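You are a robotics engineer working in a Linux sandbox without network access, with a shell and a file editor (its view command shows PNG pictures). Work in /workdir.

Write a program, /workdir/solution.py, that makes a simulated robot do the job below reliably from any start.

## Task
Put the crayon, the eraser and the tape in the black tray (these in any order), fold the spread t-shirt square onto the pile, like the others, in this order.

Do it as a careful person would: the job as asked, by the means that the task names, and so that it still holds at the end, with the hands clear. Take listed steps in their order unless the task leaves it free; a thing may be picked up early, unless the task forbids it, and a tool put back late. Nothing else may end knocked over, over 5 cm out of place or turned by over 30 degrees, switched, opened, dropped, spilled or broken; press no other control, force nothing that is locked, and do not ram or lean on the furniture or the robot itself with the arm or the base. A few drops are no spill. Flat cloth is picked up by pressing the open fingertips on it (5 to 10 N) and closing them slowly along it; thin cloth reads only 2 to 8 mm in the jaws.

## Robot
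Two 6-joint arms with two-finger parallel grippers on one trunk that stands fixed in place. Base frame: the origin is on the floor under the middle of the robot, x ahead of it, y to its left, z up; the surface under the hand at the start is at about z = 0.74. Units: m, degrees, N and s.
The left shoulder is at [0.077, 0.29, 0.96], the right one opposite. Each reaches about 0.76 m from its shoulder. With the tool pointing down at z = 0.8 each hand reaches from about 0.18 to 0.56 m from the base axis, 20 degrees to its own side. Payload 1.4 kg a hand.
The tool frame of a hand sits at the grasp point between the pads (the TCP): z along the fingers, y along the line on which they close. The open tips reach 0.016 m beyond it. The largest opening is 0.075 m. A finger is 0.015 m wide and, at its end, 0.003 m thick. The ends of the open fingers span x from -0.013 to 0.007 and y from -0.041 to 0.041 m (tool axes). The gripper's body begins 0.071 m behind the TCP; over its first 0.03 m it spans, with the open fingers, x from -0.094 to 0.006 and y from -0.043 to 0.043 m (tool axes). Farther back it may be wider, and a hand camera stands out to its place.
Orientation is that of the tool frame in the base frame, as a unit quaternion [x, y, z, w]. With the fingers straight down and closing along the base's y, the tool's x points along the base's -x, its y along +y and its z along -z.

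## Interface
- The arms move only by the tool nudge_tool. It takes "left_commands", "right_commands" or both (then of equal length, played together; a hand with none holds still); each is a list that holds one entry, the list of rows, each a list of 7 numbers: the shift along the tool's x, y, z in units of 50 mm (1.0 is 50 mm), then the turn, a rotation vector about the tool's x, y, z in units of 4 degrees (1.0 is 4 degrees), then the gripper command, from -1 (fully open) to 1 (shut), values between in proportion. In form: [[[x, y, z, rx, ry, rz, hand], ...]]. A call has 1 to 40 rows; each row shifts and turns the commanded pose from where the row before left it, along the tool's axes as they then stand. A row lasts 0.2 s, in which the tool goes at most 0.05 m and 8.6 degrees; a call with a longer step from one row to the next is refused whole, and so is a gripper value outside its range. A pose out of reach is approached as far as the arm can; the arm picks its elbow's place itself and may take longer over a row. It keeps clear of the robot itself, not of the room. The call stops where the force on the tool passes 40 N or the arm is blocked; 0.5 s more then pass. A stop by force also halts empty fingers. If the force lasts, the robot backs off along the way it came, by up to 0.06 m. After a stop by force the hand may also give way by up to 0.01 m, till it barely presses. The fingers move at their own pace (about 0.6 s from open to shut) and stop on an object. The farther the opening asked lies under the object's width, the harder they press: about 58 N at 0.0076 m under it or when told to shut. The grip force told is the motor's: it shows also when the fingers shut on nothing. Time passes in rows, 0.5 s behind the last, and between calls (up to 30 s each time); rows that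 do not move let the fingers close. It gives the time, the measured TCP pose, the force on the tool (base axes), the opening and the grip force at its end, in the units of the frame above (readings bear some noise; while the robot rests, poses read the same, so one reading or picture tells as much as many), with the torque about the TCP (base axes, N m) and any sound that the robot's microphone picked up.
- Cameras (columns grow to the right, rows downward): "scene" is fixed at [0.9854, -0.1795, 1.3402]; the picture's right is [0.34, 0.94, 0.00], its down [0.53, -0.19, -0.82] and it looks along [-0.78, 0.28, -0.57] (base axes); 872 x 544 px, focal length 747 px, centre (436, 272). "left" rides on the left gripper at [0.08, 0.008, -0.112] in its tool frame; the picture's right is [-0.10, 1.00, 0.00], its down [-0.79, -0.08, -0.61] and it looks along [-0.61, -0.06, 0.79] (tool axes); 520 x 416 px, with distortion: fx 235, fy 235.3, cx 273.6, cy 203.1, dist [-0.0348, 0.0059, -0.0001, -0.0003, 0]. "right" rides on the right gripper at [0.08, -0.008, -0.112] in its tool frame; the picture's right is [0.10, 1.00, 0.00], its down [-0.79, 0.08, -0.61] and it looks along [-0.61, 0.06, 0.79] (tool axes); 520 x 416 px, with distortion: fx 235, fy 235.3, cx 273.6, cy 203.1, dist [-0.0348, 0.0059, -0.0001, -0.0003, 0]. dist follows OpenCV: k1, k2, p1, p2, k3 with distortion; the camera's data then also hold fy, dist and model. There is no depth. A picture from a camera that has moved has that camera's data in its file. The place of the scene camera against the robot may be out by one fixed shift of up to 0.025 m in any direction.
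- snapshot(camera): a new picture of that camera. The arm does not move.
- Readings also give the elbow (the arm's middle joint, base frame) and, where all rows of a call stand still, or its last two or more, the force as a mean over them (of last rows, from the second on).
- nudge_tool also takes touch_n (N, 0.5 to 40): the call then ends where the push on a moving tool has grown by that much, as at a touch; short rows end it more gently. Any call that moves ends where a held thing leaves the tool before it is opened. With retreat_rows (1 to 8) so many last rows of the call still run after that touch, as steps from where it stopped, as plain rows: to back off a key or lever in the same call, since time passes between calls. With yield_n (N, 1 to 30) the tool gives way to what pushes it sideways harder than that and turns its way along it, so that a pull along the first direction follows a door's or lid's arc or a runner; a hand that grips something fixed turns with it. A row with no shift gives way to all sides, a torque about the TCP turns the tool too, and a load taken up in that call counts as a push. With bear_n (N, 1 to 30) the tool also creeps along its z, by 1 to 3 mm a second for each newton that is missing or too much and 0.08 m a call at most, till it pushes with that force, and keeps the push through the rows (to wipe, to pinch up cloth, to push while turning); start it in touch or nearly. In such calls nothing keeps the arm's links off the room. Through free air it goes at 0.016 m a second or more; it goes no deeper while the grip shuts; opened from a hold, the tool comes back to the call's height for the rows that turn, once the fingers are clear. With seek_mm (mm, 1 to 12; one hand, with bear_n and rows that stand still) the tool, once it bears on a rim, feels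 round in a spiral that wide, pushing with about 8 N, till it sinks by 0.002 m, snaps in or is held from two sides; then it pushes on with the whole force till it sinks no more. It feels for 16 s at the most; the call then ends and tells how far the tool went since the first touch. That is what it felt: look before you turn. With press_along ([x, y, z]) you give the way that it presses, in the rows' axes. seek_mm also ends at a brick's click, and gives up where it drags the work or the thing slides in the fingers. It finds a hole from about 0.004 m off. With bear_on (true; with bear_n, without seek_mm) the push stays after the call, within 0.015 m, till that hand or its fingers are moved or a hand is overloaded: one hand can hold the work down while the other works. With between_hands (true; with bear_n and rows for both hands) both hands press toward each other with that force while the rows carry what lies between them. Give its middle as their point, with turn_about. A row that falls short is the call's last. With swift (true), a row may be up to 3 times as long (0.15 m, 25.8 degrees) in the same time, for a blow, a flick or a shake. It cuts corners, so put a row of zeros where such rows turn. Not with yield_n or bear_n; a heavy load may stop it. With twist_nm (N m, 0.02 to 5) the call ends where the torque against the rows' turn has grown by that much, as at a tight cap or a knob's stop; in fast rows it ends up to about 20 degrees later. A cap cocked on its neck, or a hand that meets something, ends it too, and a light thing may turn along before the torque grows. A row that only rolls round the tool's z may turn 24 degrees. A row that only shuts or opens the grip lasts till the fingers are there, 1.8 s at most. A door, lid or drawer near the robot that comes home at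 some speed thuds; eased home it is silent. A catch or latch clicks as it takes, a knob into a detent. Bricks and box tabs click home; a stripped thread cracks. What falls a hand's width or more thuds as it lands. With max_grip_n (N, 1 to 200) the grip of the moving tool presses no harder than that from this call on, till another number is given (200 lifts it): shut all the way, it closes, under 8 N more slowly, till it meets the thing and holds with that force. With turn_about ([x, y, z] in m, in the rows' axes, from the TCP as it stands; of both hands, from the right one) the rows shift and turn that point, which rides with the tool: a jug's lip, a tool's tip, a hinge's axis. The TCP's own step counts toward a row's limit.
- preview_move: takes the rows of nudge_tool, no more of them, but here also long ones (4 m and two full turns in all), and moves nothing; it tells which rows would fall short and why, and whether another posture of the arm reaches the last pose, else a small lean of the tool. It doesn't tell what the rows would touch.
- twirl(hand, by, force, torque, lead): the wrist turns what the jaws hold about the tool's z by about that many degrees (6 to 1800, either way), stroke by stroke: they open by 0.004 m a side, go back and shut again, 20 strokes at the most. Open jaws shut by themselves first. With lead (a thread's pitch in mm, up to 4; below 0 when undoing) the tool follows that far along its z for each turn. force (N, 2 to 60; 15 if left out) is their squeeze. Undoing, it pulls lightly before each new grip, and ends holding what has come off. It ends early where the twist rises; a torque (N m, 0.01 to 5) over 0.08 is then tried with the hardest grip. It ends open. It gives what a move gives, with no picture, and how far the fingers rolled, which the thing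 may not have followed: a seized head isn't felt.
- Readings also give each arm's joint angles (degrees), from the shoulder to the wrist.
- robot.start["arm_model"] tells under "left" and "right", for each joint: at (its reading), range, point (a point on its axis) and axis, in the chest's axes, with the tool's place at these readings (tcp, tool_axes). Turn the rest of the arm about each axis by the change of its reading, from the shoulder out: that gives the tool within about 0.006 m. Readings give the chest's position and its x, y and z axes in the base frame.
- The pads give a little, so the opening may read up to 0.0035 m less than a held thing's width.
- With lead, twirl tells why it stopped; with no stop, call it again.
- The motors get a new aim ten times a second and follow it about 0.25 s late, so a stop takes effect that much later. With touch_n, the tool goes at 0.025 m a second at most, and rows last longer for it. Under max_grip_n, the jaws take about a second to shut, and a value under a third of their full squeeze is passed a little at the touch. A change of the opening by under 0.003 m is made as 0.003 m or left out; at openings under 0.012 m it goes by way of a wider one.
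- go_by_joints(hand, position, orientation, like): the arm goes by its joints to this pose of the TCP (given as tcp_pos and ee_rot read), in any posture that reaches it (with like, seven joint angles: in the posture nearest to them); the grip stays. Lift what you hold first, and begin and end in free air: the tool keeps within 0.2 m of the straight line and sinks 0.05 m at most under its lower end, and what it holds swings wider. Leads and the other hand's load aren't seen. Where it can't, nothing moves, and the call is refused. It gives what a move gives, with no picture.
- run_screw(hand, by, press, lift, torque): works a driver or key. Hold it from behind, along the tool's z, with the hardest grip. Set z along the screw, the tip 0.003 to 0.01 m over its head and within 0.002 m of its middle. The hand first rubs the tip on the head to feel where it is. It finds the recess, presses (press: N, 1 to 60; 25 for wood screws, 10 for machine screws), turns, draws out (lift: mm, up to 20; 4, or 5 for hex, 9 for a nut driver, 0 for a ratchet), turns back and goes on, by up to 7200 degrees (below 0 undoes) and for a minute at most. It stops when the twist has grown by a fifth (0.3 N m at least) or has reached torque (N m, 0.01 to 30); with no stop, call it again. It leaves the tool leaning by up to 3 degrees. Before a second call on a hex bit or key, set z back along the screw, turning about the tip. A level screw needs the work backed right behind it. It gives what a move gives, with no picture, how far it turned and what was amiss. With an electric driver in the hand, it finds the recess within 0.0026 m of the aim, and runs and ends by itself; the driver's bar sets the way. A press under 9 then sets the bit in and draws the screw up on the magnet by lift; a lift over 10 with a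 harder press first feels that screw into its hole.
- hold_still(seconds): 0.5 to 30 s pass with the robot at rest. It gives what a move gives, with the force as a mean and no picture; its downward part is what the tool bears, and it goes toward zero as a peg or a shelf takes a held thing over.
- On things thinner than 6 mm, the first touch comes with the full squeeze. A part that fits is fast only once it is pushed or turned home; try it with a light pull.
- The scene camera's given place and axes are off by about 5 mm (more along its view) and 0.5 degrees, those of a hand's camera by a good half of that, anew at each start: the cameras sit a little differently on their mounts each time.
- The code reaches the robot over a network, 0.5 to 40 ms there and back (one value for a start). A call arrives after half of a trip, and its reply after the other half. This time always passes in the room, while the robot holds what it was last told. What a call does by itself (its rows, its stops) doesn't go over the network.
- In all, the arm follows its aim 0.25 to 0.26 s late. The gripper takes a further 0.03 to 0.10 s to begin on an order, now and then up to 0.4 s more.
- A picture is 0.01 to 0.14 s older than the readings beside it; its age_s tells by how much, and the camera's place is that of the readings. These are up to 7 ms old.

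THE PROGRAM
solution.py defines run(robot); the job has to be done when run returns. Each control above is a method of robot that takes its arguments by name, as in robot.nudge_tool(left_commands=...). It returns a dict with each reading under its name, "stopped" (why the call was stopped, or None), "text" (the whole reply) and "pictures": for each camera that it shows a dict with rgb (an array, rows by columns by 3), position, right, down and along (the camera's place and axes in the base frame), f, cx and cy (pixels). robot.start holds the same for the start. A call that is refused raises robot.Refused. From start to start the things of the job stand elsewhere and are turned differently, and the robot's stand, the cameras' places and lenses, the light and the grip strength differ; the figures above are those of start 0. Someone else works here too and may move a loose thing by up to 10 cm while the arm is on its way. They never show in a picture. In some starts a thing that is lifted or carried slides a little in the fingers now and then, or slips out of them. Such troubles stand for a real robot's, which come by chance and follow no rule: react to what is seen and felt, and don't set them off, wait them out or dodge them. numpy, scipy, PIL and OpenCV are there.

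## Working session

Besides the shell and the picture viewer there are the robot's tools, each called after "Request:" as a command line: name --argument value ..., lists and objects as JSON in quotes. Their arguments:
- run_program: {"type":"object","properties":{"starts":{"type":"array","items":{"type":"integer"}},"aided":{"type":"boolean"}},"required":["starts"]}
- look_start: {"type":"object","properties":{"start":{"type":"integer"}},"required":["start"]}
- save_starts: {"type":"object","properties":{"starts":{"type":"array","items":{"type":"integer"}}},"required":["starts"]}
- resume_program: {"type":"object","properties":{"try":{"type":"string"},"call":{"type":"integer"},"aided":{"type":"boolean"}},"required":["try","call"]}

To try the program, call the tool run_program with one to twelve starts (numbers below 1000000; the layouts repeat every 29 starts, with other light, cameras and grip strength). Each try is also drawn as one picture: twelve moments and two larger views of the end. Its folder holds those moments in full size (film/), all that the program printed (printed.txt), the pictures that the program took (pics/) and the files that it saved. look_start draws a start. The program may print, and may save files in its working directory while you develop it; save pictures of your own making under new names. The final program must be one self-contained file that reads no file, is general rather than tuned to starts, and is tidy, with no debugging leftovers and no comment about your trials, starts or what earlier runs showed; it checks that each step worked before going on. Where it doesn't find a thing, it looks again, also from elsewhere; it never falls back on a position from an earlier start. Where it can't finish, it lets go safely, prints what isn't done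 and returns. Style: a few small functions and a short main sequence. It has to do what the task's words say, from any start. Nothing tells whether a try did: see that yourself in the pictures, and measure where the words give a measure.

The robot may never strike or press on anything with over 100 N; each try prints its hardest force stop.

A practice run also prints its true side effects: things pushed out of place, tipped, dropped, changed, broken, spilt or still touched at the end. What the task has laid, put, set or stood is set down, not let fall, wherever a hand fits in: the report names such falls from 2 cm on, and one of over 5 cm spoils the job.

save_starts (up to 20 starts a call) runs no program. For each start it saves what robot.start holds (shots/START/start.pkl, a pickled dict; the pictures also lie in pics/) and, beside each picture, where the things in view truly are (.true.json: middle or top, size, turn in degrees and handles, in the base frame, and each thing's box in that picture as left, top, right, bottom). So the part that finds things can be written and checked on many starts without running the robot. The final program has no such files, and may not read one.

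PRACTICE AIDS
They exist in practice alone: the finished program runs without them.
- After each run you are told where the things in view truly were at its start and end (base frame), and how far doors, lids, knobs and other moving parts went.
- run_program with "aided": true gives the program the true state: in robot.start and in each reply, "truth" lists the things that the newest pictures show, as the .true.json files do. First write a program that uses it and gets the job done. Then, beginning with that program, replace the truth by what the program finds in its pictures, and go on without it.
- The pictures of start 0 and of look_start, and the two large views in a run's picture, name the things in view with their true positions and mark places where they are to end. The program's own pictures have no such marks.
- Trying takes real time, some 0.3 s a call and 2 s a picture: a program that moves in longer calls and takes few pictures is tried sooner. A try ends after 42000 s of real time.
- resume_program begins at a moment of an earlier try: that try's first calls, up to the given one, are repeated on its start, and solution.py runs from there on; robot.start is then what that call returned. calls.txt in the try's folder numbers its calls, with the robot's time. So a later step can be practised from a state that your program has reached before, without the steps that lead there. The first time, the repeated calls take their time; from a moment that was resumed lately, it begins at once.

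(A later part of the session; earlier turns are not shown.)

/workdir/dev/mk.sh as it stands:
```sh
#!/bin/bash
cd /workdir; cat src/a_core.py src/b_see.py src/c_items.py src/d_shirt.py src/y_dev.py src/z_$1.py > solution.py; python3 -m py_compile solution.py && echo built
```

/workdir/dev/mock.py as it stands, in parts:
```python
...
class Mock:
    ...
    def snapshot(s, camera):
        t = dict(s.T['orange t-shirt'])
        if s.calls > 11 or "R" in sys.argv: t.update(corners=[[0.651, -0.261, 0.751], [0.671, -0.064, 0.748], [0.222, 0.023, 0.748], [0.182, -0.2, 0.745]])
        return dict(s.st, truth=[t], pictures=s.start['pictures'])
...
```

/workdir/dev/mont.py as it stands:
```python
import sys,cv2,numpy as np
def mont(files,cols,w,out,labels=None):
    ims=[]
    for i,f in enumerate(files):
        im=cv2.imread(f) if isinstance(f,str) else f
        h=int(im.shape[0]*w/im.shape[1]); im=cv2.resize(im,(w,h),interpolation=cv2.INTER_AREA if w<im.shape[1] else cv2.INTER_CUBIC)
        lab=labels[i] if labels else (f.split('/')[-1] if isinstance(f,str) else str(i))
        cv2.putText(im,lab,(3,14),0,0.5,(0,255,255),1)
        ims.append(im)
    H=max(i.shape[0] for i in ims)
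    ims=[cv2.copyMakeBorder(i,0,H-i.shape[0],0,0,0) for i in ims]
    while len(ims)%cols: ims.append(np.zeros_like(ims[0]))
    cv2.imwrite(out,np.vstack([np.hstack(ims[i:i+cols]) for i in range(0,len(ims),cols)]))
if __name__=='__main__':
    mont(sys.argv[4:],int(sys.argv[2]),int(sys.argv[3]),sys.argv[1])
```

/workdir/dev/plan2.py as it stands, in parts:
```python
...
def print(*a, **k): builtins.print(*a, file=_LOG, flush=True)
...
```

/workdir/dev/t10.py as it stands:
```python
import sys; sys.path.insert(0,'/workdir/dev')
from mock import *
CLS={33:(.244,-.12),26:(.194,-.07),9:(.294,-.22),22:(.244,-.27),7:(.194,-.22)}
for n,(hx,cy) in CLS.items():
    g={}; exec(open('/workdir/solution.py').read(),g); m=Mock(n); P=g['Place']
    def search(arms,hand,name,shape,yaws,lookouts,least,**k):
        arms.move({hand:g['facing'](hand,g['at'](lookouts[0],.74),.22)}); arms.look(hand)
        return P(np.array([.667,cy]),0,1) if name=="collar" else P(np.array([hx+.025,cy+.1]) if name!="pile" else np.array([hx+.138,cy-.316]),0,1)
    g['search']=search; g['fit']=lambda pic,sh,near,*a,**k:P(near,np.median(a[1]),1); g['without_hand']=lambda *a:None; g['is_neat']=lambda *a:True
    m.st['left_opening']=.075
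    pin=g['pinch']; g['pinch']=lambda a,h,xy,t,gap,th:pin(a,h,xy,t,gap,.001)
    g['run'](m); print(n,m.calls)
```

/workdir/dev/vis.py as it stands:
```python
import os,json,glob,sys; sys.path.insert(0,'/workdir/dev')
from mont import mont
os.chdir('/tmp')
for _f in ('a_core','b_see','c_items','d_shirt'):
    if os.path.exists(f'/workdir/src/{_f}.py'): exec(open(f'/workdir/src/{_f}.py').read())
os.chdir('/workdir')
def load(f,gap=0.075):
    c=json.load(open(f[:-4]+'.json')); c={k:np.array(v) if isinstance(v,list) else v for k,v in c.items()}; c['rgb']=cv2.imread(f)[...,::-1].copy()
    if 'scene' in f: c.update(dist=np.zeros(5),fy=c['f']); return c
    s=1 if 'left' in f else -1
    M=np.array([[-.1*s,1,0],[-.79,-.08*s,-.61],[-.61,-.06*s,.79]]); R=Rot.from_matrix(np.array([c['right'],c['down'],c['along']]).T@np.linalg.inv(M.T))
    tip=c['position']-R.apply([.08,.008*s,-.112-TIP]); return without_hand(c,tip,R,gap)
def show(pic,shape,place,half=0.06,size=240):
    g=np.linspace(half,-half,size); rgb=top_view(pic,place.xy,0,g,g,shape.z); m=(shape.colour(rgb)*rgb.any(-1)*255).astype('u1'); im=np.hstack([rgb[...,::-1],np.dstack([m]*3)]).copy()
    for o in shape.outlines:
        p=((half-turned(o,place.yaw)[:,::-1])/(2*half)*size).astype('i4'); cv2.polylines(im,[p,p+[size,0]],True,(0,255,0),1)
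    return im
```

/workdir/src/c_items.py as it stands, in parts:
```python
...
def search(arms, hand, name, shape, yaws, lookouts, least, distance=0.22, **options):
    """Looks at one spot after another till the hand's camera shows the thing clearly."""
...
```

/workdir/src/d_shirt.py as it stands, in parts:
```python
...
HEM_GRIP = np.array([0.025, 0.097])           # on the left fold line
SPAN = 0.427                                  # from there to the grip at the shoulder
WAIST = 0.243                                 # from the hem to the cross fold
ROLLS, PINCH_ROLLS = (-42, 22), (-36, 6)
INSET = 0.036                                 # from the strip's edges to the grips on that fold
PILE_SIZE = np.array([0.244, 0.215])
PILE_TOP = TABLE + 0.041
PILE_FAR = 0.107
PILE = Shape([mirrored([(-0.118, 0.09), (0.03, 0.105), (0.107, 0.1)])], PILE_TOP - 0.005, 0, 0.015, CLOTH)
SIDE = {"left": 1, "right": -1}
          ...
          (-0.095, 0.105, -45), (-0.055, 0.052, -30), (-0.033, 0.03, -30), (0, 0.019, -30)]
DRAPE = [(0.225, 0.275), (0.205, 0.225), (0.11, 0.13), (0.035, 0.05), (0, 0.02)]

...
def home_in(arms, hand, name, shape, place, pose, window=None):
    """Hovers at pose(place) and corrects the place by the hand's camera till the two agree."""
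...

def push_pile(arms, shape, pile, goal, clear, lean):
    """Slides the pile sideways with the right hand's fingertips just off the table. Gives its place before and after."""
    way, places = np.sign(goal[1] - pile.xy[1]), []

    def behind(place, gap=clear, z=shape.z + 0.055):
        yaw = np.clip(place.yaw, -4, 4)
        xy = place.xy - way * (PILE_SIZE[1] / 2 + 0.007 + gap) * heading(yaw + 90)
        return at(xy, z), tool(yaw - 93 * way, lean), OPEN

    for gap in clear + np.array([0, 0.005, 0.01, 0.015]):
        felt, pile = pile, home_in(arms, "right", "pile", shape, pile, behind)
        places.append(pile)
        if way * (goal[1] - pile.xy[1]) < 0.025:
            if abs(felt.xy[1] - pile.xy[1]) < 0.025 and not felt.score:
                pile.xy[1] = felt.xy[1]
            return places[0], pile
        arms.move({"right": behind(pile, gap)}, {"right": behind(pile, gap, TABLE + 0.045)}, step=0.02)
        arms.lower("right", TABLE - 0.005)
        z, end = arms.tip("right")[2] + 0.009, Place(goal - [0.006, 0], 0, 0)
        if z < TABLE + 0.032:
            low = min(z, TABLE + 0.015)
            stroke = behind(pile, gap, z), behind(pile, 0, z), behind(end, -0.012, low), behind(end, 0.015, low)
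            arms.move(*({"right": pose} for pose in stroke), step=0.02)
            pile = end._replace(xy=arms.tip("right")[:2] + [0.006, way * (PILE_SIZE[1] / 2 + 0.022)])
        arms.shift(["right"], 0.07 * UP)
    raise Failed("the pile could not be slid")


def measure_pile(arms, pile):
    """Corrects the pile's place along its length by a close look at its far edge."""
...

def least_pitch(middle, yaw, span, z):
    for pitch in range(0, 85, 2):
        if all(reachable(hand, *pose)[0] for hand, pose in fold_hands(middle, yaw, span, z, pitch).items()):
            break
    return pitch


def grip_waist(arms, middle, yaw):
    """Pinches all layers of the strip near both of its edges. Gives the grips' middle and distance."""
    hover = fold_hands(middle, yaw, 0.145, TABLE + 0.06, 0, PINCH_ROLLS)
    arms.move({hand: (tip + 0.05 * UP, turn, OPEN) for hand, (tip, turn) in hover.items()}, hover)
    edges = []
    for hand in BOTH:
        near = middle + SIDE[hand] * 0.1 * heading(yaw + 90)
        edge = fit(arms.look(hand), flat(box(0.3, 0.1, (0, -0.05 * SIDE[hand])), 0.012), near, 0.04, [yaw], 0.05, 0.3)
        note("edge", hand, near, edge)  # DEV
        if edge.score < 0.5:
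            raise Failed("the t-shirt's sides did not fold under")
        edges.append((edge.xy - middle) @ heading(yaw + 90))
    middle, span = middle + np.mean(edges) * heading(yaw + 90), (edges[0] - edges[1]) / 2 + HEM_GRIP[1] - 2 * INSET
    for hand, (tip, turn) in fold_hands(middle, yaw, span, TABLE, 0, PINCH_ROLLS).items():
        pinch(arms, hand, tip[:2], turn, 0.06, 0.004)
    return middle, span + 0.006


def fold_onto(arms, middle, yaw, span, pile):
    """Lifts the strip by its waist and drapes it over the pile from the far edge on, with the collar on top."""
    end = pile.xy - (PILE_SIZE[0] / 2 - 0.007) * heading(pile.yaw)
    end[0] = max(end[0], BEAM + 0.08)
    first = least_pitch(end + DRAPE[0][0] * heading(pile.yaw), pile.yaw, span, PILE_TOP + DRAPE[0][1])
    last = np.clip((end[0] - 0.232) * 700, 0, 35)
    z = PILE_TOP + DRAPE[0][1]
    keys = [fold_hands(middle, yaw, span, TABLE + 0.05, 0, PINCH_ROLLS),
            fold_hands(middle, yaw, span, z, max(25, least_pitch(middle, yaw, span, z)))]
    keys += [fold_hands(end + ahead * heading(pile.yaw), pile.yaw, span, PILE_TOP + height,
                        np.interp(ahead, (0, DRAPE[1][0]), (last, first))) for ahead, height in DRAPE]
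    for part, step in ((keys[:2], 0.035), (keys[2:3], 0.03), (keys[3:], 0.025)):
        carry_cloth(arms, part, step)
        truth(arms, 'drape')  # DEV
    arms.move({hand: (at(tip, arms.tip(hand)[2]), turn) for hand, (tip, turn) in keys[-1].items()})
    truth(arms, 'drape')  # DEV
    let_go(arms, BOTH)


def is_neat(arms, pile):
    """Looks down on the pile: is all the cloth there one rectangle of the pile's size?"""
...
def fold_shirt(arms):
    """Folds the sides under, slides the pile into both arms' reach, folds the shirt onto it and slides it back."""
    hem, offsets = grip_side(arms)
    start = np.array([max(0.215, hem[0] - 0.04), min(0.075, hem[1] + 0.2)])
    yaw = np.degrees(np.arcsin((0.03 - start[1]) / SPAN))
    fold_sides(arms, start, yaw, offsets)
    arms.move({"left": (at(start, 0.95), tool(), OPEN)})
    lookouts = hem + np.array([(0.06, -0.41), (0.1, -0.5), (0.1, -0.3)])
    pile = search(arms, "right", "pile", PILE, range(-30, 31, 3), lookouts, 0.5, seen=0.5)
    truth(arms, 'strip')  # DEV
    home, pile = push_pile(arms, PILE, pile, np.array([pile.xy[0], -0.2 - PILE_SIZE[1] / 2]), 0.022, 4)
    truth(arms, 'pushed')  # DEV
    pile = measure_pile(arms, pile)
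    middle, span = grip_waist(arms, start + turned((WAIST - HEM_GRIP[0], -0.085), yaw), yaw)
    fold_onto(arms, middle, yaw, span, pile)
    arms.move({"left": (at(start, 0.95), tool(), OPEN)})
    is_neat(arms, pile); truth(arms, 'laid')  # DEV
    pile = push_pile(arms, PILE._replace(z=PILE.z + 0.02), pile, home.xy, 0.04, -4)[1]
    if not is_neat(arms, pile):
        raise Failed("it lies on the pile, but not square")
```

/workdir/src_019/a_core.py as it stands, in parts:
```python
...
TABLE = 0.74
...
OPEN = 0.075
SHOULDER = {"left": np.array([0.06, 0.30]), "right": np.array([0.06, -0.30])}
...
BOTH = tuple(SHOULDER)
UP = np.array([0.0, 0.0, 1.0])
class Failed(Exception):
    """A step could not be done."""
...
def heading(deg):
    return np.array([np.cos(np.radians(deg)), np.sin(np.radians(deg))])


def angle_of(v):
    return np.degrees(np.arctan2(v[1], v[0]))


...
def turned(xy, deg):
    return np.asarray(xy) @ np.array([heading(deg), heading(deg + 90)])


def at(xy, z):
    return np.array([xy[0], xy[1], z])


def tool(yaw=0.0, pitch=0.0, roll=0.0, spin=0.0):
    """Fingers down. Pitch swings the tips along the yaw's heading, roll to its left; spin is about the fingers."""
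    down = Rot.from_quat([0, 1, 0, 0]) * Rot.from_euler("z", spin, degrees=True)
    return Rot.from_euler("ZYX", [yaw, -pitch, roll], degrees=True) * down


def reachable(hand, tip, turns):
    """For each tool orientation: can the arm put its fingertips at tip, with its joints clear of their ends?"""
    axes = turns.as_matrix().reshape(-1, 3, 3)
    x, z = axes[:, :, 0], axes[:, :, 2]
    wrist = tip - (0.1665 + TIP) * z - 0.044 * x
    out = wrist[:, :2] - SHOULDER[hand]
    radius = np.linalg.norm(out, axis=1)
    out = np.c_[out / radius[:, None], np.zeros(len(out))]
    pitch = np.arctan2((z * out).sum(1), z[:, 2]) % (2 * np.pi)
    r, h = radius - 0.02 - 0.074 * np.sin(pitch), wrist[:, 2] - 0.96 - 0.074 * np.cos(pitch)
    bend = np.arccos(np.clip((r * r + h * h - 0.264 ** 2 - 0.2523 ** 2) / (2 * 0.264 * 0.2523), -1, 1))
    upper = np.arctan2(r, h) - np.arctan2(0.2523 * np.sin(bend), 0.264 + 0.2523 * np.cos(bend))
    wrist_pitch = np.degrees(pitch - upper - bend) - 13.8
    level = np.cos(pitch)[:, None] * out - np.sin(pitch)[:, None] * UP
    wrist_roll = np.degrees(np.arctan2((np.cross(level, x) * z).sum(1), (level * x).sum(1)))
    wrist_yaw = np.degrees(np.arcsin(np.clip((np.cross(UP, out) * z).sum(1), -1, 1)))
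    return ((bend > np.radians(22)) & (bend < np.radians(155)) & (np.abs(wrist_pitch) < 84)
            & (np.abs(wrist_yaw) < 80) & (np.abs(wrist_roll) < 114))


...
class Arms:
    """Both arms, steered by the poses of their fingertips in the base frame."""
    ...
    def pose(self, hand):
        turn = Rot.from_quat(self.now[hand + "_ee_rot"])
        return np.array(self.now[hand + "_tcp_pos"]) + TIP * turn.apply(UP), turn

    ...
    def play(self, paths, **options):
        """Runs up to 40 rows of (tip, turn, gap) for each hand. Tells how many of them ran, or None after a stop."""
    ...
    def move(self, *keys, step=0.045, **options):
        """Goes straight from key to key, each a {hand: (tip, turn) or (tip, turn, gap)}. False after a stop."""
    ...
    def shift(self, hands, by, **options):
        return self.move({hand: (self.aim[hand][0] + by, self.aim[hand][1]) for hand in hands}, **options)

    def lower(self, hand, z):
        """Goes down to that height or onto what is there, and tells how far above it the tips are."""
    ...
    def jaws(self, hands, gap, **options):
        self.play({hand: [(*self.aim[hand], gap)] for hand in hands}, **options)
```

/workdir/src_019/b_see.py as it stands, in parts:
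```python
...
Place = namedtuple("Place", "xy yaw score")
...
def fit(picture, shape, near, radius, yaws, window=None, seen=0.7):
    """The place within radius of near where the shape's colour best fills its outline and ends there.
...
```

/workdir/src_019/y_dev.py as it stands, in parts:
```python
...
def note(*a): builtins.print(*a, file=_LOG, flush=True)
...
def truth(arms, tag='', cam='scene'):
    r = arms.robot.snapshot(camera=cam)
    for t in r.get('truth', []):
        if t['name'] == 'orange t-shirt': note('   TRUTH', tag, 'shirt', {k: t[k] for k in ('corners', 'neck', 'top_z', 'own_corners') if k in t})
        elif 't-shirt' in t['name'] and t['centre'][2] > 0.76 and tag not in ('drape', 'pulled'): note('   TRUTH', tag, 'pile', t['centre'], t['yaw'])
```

View /workdir/dev/m2.png

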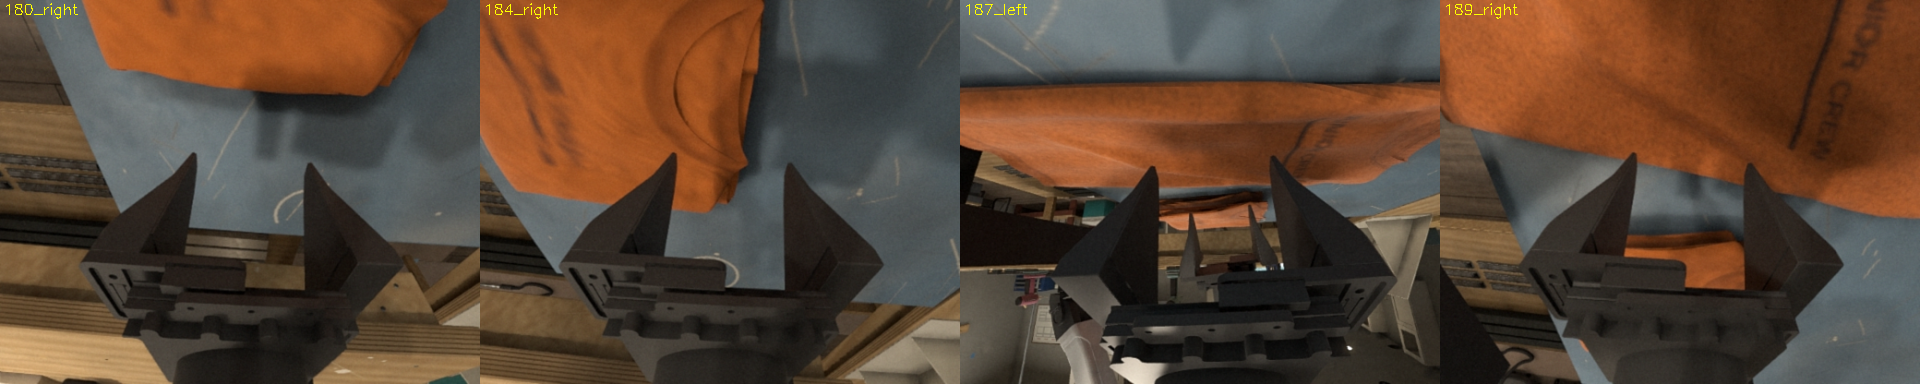

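```bash
cd /workdir; python3 - <<'E'
import cv2,sys,glob,numpy as np
sys.path.insert(0,'dev'); from mont import mont
n=['052_right','066_right','064_left','069_scene']
mont([cv2.resize(cv2.imread(f'runs/019_start32/pics/{k}.png'),(520,416)) for k in n],4,480,'dev/m2.png',n)
import json
from scipy.spatial.transform import Rotation as R
for k in n[:2]:
    c=json.load(open(f'runs/019_start32/pics/{k}.json')); print(c['position'],c['along'])
E
```

```text
[0.4277, -0.0592, 0.9399] [0.0201, -0.3804, -0.9246]
[0.4353, -0.0627, 0.8982] [0.0183, -0.2164, -0.9761]
```

View /workdir/dev/m2.png

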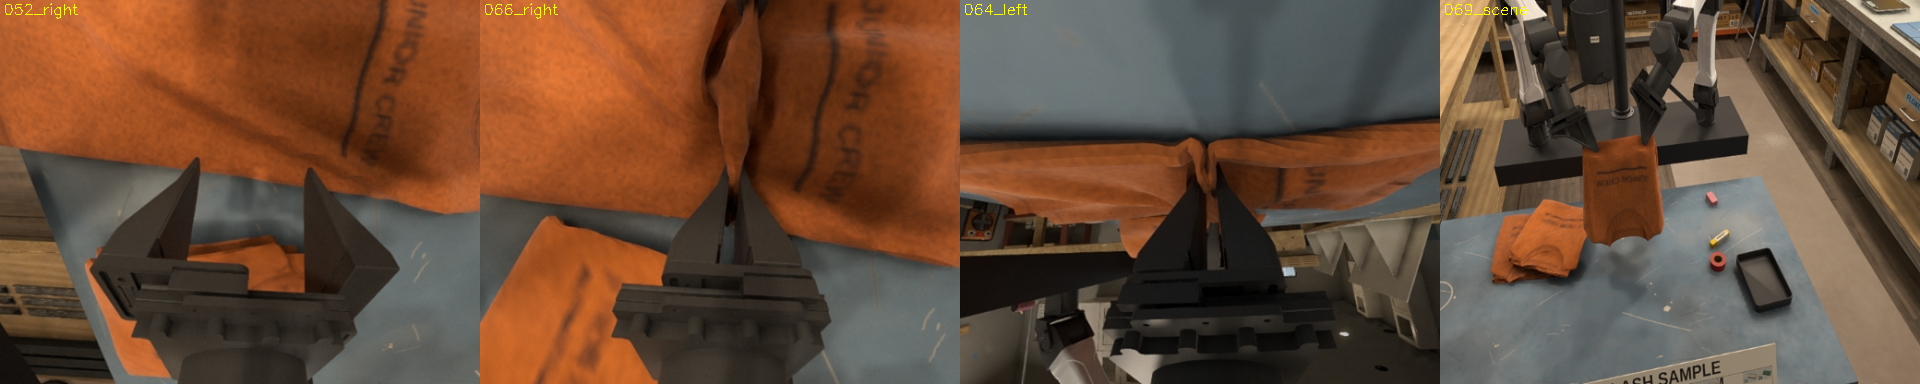

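```bash
cd /workdir; grep -n -E " (183\.2|186\.8|189\.9|191\.5|195\.3) s" runs/020_start3/calls.txt; cp -r src src_020; cat > src/z_exp.py <<'E'
def run(robot):
    arms = Arms(robot)
    arms.gap["left"] = 0
    def state(tag):
        r = robot.snapshot(camera="scene")
        print(tag, arms.tip("right").round(4), (arms.pose("right")[1] * tool(-6, 0, 0, 90).inv()).as_rotvec(degrees=True).round(1), arms.now["right_ft_force"], arms.now["right_opening"], arms.now["right_joint angles"], [(t["centre"], t["yaw"]) for t in r["truth"] if "folded" in t["name"]])
    hand, xy, turn, gap = "right", np.array([0.4274, -0.0931]), tool(-6.05, 0, 6, 90), 0.06
    state("start")
    for force in (6, 8, 10):
        arms.move({hand: (at(xy, TABLE + 0.03), turn, gap)}, {hand: (at(xy, TABLE + 0.003), turn)}, step=0.015)
        state("down")
        tip, turn = arms.aim[hand]
        arms.play({hand: [(tip, turn, gap)] * 4 + [(tip, turn, 0)]}, max_grip_n=40, bear_n=force, press_along=turn.inv().apply(-UP).tolist())
        state("shut")
        gap = min(OPEN, gap + 0.01)
        arms.jaws([hand], gap)
        state("open")
E
dev/mk.sh exp
```

```text
159:159 183.2 s nudge_tool
164:164 186.8 s nudge_tool
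165:165 189.9 s nudge_tool
166:166 191.5 s nudge_tool
167:167 195.3 s nudge_tool
built
```

Request:
resume_program --try "020_start3" --call 165 --aided true

```text
start 3: the program ran to its end; ended at 208 s after 19 calls; force stops 0; side effects: crew pile was pushed out of place; crew pile is still touched; crew tee is still touched; picture: runs/021_start3/film.png
truly, at the start (base frame, m): crayon middle [0.444, 0.253, 0.748], turned -62.0 degrees; black tray top [0.601, 0.337, 0.744], turned -87.0 degrees; eraser middle [0.284, 0.27, 0.748], turned -165.0 degrees; tape middle [0.521, 0.226, 0.749], turned -116.0 degrees; orange t-shirt middle [0.504, -0.07, 0.742], its own corners (two of the hem, then the upper outer ends) [[0.244, 0.112, 0.742], [0.244, -0.252, 0.743], [0.631, -0.345, 0.743], [0.631, 0.204, 0.743]], the middle of its top edge [0.728, -0.07, 0.742], 100% lying open; folded orange t-shirt middle [0.382, -0.386, 0.771], turned -89.0 degrees; folded orange t-shirt middle [0.379, -0.383, 0.75], turned -91.0 degrees; tray middle [0.601, 0.337, 0.754], turned -87.0 degrees
truly, at the end (base frame, m): crayon middle [0.633, 0.32, 0.752], turned 6.0 degrees; black tray top [0.604, 0.338, 0.744], turned -87.0 degrees; eraser middle [0.642, 0.36, 0.752], turned 6.0 degrees; tape middle [0.568, 0.34, 0.753], turned -95.0 degrees; orange t-shirt middle [0.466, -0.04, 0.748], its own corners (two of the hem, then the upper outer ends) [[0.239, 0.051, 0.742], [0.24, -0.06, 0.742], [0.571, -0.017, 0.741], [0.565, -0.122, 0.747]], the middle of its top edge [0.66, -0.055, 0.742], 45% lying open; folded orange t-shirt middle [0.428, -0.297, 0.776], turned -92.0 degrees; folded orange t-shirt middle [0.398, -0.304, 0.75], turned -94.0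 degrees; tray middle [0.604, 0.338, 0.754], turned -87.0 degrees
start [ 0.4252 -0.1056  0.7985] [11.6  1.8  0.2] [0.4, -0.3, 1.1] 0.075 [17.5, 34.8, 0.0, 102.2, 41.2, 78.4, 113.5] [([0.384, -0.302, 0.771], -89.0), ([0.381, -0.304, 0.75], -90.0)]
down [ 0.4282 -0.0884  0.7524] [17.6  3.5 -0.5] [-4.1, -4.5, 18.1] 0.0596 [17.3, 43.3, 0.0, 102.5, 32.2, 72.1, 114.1] [([0.384, -0.302, 0.77], -89.0), ([0.381, -0.304, 0.75], -90.0)]
shut [ 0.4349 -0.0857  0.7513] [18.4  1.9 -0.2] [0.9, 0.1, 6.3] 0.003 [17.2, 43.7, 0.0, 102.6, 29.9, 71.8, 114.1] [([0.384, -0.302, 0.77], -88.0), ([0.381, -0.303, 0.75], -89.0)]
open [ 0.4232 -0.0835  0.754 ] [19.4  4.4 -0. ] [-1.2, -0.6, 14.9] 0.0697 [17.3, 43.4, 0.0, 102.8, 32.2, 70.2, 113.6] [([0.401, -0.298, 0.776], -90.0), ([0.385, -0.303, 0.75], -92.0)]
down [ 0.4288 -0.0926  0.7498] [20.   4.3 -0.4] [-5.2, -2.3, 29.2] 0.0692 [15.7, 44.4, 0.0, 102.4, 31.8, 69.6, 112.4] [([0.402, -0.298, 0.786], -92.0), ([0.386, -0.307, 0.75], -93.0)]
shut [ 0.4416 -0.094   0.75  ] [18.7  1.1 -0.2] [-1.0, -0.9, 9.1] 0.003 [15.8, 44.1, 0.0, 102.3, 29.4, 71.7, 112.6] [([0.399, -0.301, 0.77], -90.0), ([0.384, -0.306, 0.75], -92.0)]
open [ 0.424  -0.0927  0.754 ] [19.4  5.5 -0.3] [-5.6, -0.9, 20.8] 0.0743 [15.9, 43.8, 0.0, 102.0, 34.0, 69.9, 112.1] [([0.413, -0.298, 0.773], -93.0), ([0.397, -0.305, 0.75], -95.0)]
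down [ 0.4277 -0.0932  0.7479] [19.4  5.7 -0.4] [-7.0, -3.2, 30.7] 0.0741 [15.6, 45.4, 0.0, 100.8, 34.0, 69.8, 112.0] [([0.414, -0.297, 0.777], -94.0), ([0.397, -0.305, 0.75], -95.0)]
shut [ 0.4443 -0.0924  0.7501] [19.2  1.   0.2] [-0.5, -0.7, 11.8] 0.0071 [15.7, 44.7, 0.0, 101.4, 29.6, 71.3, 112.2] [([0.41, -0.299, 0.769], -91.0), ([0.393, -0.304, 0.75], -93.0)]
open [ 0.431  -0.0918  0.753 ] [19.8  4.3  0.2] [-6.5, -0.7, 21.5] 0.0738 [15.7, 44.4, 0.0, 101.3, 33.1, 69.8, 111.7] [([0.428, -0.297, 0.776], -92.0), ([0.398, -0.304, 0.75], -94.0)]
```

```bash
cd /workdir; cat > dev/pv.py <<'E'
exec(open('/workdir/dev/vis.py').read())
import re,ast
ims=[];lab=[]
for s in sys.argv[2:]:
    d=f'runs/{sys.argv[1]}_start{s}'; L=open(d+'/log.txt').read()
    c=np.array(ast.literal_eval(re.search(r"TRUTH pushed pile (\[.*\])",L)[1]))[:2]
    sc=sorted(glob.glob(d+'/pics/*scene.png')); n=sc[3]
    f=[g for g in sorted(glob.glob(d+'/pics/*right.png')) if g<n][-1]; pic=load(f)
    q=fit(pic,PILE,c,.08,np.arange(-12,12),None,.3); print(s,q.xy-c,q.yaw,q.score)
    ims.append(show(pic,PILE,q,.18,300)); lab.append(s)
mont(ims,3,600,'dev/m2.png',lab)
E
python3 dev/pv.py 020 25 33 9 28 32 7
```

```text
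25 [-0.03   0.004] -11.0 0.7243521370743707
33 [-0.018  0.   ] 2.0 0.8089377039968968
9 [-0.006  0.   ] 5.0 0.7548438499346376
28 [-0.008  0.012] 1.0 0.8140892356605807
32 [ 0.002 -0.012] -1.0 0.7849484474704409
7 [ 0.01  -0.012] 1.0 0.8195137829832251
```

View /workdir/dev/m2.png

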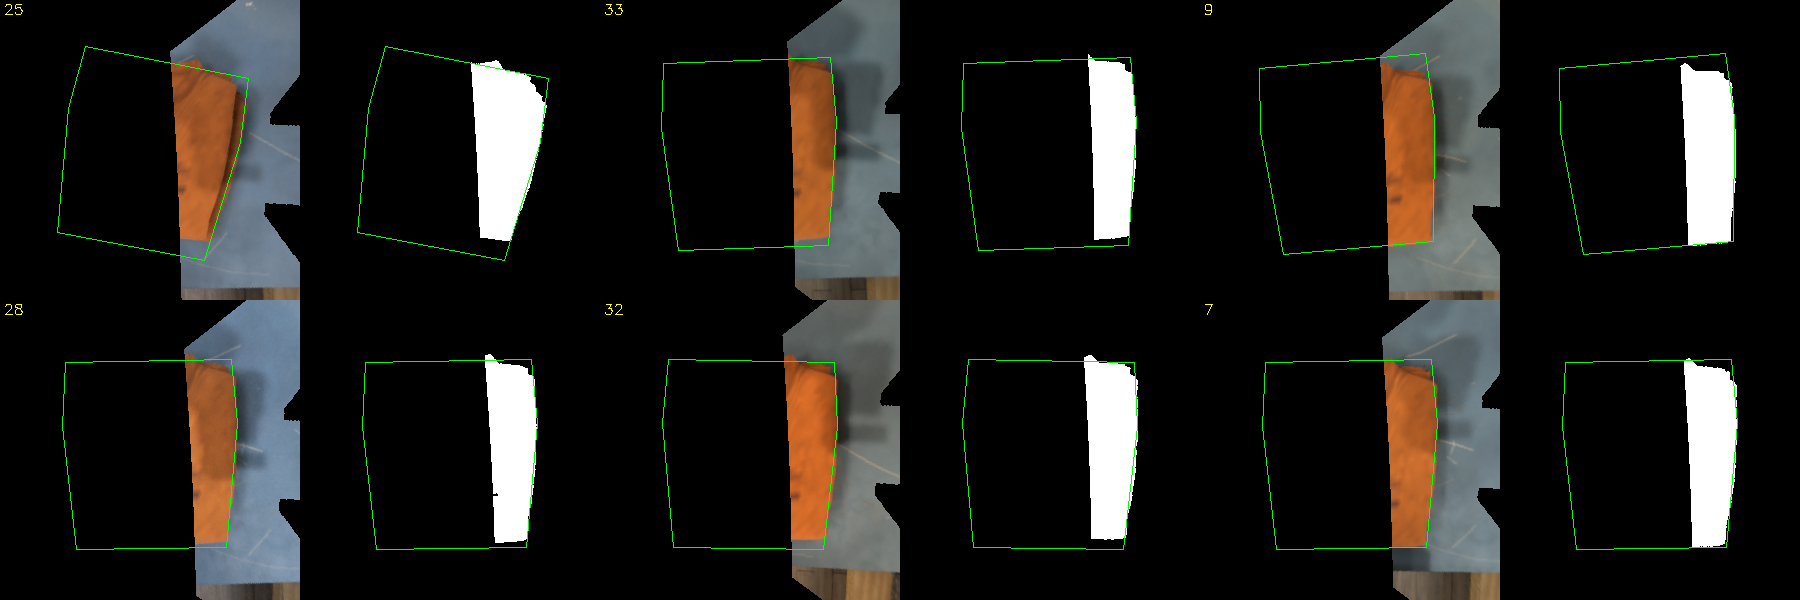

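```bash
cd /workdir; python3 - <<'E'
p='src/a_core.py'; s=open(p).read()
s=s.replace('np.abs(wrist_roll) < 114','np.abs(wrist_roll) < 116')
open(p,'w').write(s)
p='src/d_shirt.py'; s=open(p).read()
s=s.replace('WAIST = 0.243 ','WAIST = 0.234 ')
s=s.replace('''ROLLS, PINCH_ROLLS = (-42, 22), (-36, 6)
INSET = 0.036                                 # from the strip's edges to the grips on that fold
''','''INSET = 0.036                                 # from the strip's edges to the grips on that fold
PINCH_ROLLS, CARRY_ROLLS = (-36, 9), (-42, 22)                    # leans that keep the wrists apart, left and right
SKEW, LEAD = -3, 1.5
''')
s=s.replace('PILE_FAR = 0.107\n','')
old=s[s.index('def push_pile('):s.index('def least_pitch(')]
new='''def measure_pile(arms, pile, top=PILE_TOP):
    """Corrects the pile's place by a close look at each of its ends."""
    ends = []
    for end in np.array([(0.1, 0), (-0.075, 0)]):
        shape = PILE._replace(outlines=[PILE.outlines[0] - end], z=top - 0.005)
        seen = home_in(arms, "right", "pile", shape, pile._replace(xy=pile.xy + turned(end, pile.yaw)),
                       lambda place: (at(place.xy, 2 * top - PILE_TOP + 0.03), tool(), OPEN), 0.12)
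        pile = seen._replace(xy=seen.xy - turned(end, seen.yaw))
        ends.append(seen.xy)
    yaw = angle_of(ends[0] - ends[1])
    note("measured", ends, yaw)  # DEV
    return Place(ends[0] - 0.1 * heading(yaw), yaw, pile.score)


def slide_pile(arms, pile, goal, top=PILE_TOP):
    """Slides the pile sideways with the right hand's fingertips just off the table. Gives its new place."""
    def behind(xy, gap, z):
        xy = xy - (0, way * (PILE_SIZE[1] / 2 + 0.015 + gap))
        outward = angle_of(xy - SHOULDER["right"])
        return {"right": (at(xy, z), tool(np.clip(-92 * way, outward - 112, outward + 112), 4 * way), OPEN)}

    for gap in (0.03, 0.035, 0.04, 0.045):
        way, above = np.sign(goal[1] - pile.xy[1]), 2 * top - PILE_TOP + 0.05
        arms.move({"right": (at(pile.xy, above), tool())}, behind(pile.xy, gap, above))
        arms.move(behind(pile.xy, gap, TABLE + 0.045), step=0.02)
        arms.lower("right", TABLE - 0.005)
        z = arms.tip("right")[2] + 0.009
        if z < TABLE + 0.032:
            low = min(z, TABLE + 0.015)
            arms.move(behind(pile.xy, gap, z), behind(pile.xy, 0, z), behind(goal, 0, low), step=0.02)
            pile = Place(arms.tip("right")[:2] + (0, way * (PILE_SIZE[1] / 2 + 0.02)), 0, 0)
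        arms.shift(["right"], (0, -0.025 * way, 0.003))
        arms.move({"right": (at(arms.tip("right"), above), arms.aim["right"][1])})
        truth(arms, 'slid')  # DEV
        pile = measure_pile(arms, pile, top)
        if abs(goal[1] - pile.xy[1]) < 0.025:
            return pile
    raise Failed("the pile could not be slid")


def fold_hands(middle, yaw, span, z, pitch, rolls=CARRY_ROLLS, skew=0):
    """Both hands on a fold line across the strip, their jaws closing along the strip."""
    return {hand: (at(middle + SIDE[hand] * span / 2 * heading(yaw + skew + 90), z), tool(yaw, pitch, roll, spin))
            for hand, roll, spin in zip(BOTH, rolls, (90, 84))}


'''
s=s.replace(old,new)
s=s.replace('fold_hands(middle, yaw, span, TABLE, 0, PINCH_ROLLS).items()','fold_hands(middle, yaw, span, TABLE, 0, PINCH_ROLLS, SKEW).items()')
s=s.replace('keys = [fold_hands(middle, yaw, span, TABLE + 0.05, 0, PINCH_ROLLS),','keys = [fold_hands(middle, yaw, span, TABLE + 0.05, 0, PINCH_ROLLS, SKEW),')
s=s.replace('keys += [fold_hands(end + ahead * heading(pile.yaw), pile.yaw','keys += [fold_hands(end + ahead * heading(pile.yaw + LEAD), pile.yaw')
s=s.replace('DRAPE = [(0.225, 0.275), (0.205, 0.225),','DRAPE = [(0.228, 0.283), (0.208, 0.228),')
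old=s[s.index('    pile = search(arms, "right", "pile"'):]
new='''    home = measure_pile(arms, search(arms, "right", "pile", PILE, range(-30, 31, 3), lookouts, 0.5, seen=0.5))
    truth(arms, 'strip')  # DEV
    pile = slide_pile(arms, home, np.array([home.xy[0], -0.205 - PILE_SIZE[1] / 2]))
    truth(arms, 'pushed')  # DEV
    middle, span = grip_waist(arms, start + turned((WAIST - HEM_GRIP[0], -0.085), yaw), yaw)
    fold_onto(arms, middle, yaw, span, pile._replace(xy=pile.xy - (0.003, 0), yaw=np.clip(pile.yaw, -8, 8)))
    arms.move({"left": (at(start, 0.95), tool(), OPEN)})
    is_neat(arms, pile); truth(arms, 'laid')  # DEV
    pile = slide_pile(arms, pile, home.xy, PILE_TOP + 0.02)
    if not is_neat(arms, pile):
        raise Failed("it lies on the pile, but not square")
'''
s=s.replace(old,new)
open(p,'w').write(s)
E
dev/mk.sh shirt; python3 dev/t10.py 2>&1 | tail -30; cat dev/mock.py | head -60
```

```text
built
33 47
26 47
9 47
22 47
7 47
import pickle, json, sys, glob, numpy as np
from scipy.spatial.transform import Rotation as Rot
class Mock:
    class Refused(Exception): pass
    def __init__(s, n):
        s.start = pickle.load(open(f'/workdir/shots/{n}/start.pkl', 'rb')); s.st = {k: v for k, v in s.start.items()}
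        T = {}
        for f in glob.glob(f'/workdir/shots/{n}/pics/*.true.json'):
            for t in json.load(open(f))['things']: T[t['name']] = t
        s.start['truth'] = list(T.values()); s.T = T; s.calls = 0; s.t = 0
    def nudge_tool(s, left_commands=None, right_commands=None, **kw):
        s.calls += 1
        for h, c in (('left', left_commands), ('right', right_commands)):
            if c is None: continue
            assert 1 <= len(c[0]) <= 40
            p, R = np.array(s.st[h + '_tcp_pos']), Rot.from_quat(s.st[h + '_ee_rot'])
            for r in c[0]:
                assert np.linalg.norm(r[:3]) <= 1.0001 and np.linalg.norm(r[3:6]) * 4 <= 8.6 and -1 <= r[6] <= 1, r
                p = p + R.apply(np.array(r[:3]) * 0.05); R = R * Rot.from_rotvec(np.array(r[3:6]) * 4, degrees=True)
            s.st[h + '_tcp_pos'] = list(p); s.st[h + '_ee_rot'] = list(R.as_quat()); s.st[h + '_opening'] = max(0.003, (1 - r[6]) * 0.0375); n = len(c[0])
        s.t += n * 0.2 + 0.5; s.st.update(t=s.t, stopped=None, text='')
        return dict(s.st)
    def hold_still(s, seconds):
        s.t += seconds; s.st.update(t=s.t); return dict(s.st)
    def snapshot(s, camera):
        t = dict(s.T['orange t-shirt'])
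        if s.calls > 11 or "R" in sys.argv: t.update(corners=[[0.651, -0.261, 0.751], [0.671, -0.064, 0.748], [0.222, 0.023, 0.748], [0.182, -0.2, 0.745]])
        return dict(s.st, truth=[t], pictures=s.start['pictures'])
if __name__ == '__main__':
    for n in [int(a) for a in sys.argv[1:] if a != "R"]:
        g = {}; exec(open('/workdir/solution.py').read(), g); m = Mock(n); g['run'](m); print(n, 'calls', m.calls, 't', round(m.t), open('log.txt').read().count('NO POSE'))
```

```bash
cd /workdir; python3 - <<'E'
p='src/d_shirt.py'; s=open(p).read()
old=s[s.index('def measure_pile('):s.index('def fold_hands(')]
new='''def measure_pile(arms, pile, added=0.0):
    """Corrects the pile's place by a close look at each of its ends. Added is what the new shirt adds to it."""
    ends = []
    for end in np.array([(0.1, 0), (-0.075, 0)]):
        shape = PILE._replace(outlines=[PILE.outlines[0] - end], z=PILE.z + added)
        seen = home_in(arms, "right", "pile", shape, pile._replace(xy=pile.xy + turned(end, pile.yaw)),
                       lambda place: (at(place.xy, PILE_TOP + 2 * added + 0.03), tool(), OPEN), 0.12)
        pile = seen._replace(xy=seen.xy - turned(end, seen.yaw))
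        ends.append(seen.xy)
    yaw = angle_of(ends[0] - ends[1])
    note("measured", ends, yaw)  # DEV
    return Place(ends[0] - 0.1 * heading(yaw), yaw, pile.score)


def slide_pile(arms, pile, goal, added=0.0):
    """Slides the pile sideways with the right hand's fingertips just off the table. Gives its new place."""
    def behind(xy, gap, z):
        xy = xy - (0, way * (PILE_SIZE[1] / 2 + gap))
        outward = angle_of(xy - SHOULDER["right"])
        return {"right": (at(xy, z), tool(np.clip(-92 * way, outward - 112, outward + 112), 4 * way), OPEN)}

    above = PILE_TOP + 2 * added + 0.05
    for gap in added + np.array([0.029, 0.034, 0.039, 0.044]):
        way = np.sign(goal[1] - pile.xy[1])
        arms.move({"right": (at(pile.xy, above), tool())}, behind(pile.xy, gap, above))
        arms.move(behind(pile.xy, gap, TABLE + 0.045), step=0.02)
        arms.lower("right", TABLE - 0.005)
        z = arms.tip("right")[2] + 0.009
        if z < TABLE + 0.032:
            low = min(z, TABLE + 0.015)
            arms.move(behind(pile.xy, gap, z), behind(pile.xy, 0, z), behind(goal, -0.005, low), step=0.02)
            pile = Place(arms.tip("right")[:2] + (0, way * PILE_SIZE[1] / 2), 0, 0)
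        arms.move(behind(pile.xy, gap, z), behind(pile.xy, gap, above))
        truth(arms, 'slid')  # DEV
        pile = measure_pile(arms, pile, added)
        if abs(goal[1] - pile.xy[1]) < 0.025:
            return pile
    raise Failed("the pile could not be slid")


'''
s=s.replace(old,new).replace('slide_pile(arms, pile, home.xy, PILE_TOP + 0.02)','slide_pile(arms, pile, home.xy, added=0.02)')
open(p,'w').write(s)
E
dev/mk.sh shirt; python3 dev/t10.py 2>&1 | tail -30; dev/mk.sh all
```

```text
built
33 45
26 45
9 45
22 45
7 45
built
```

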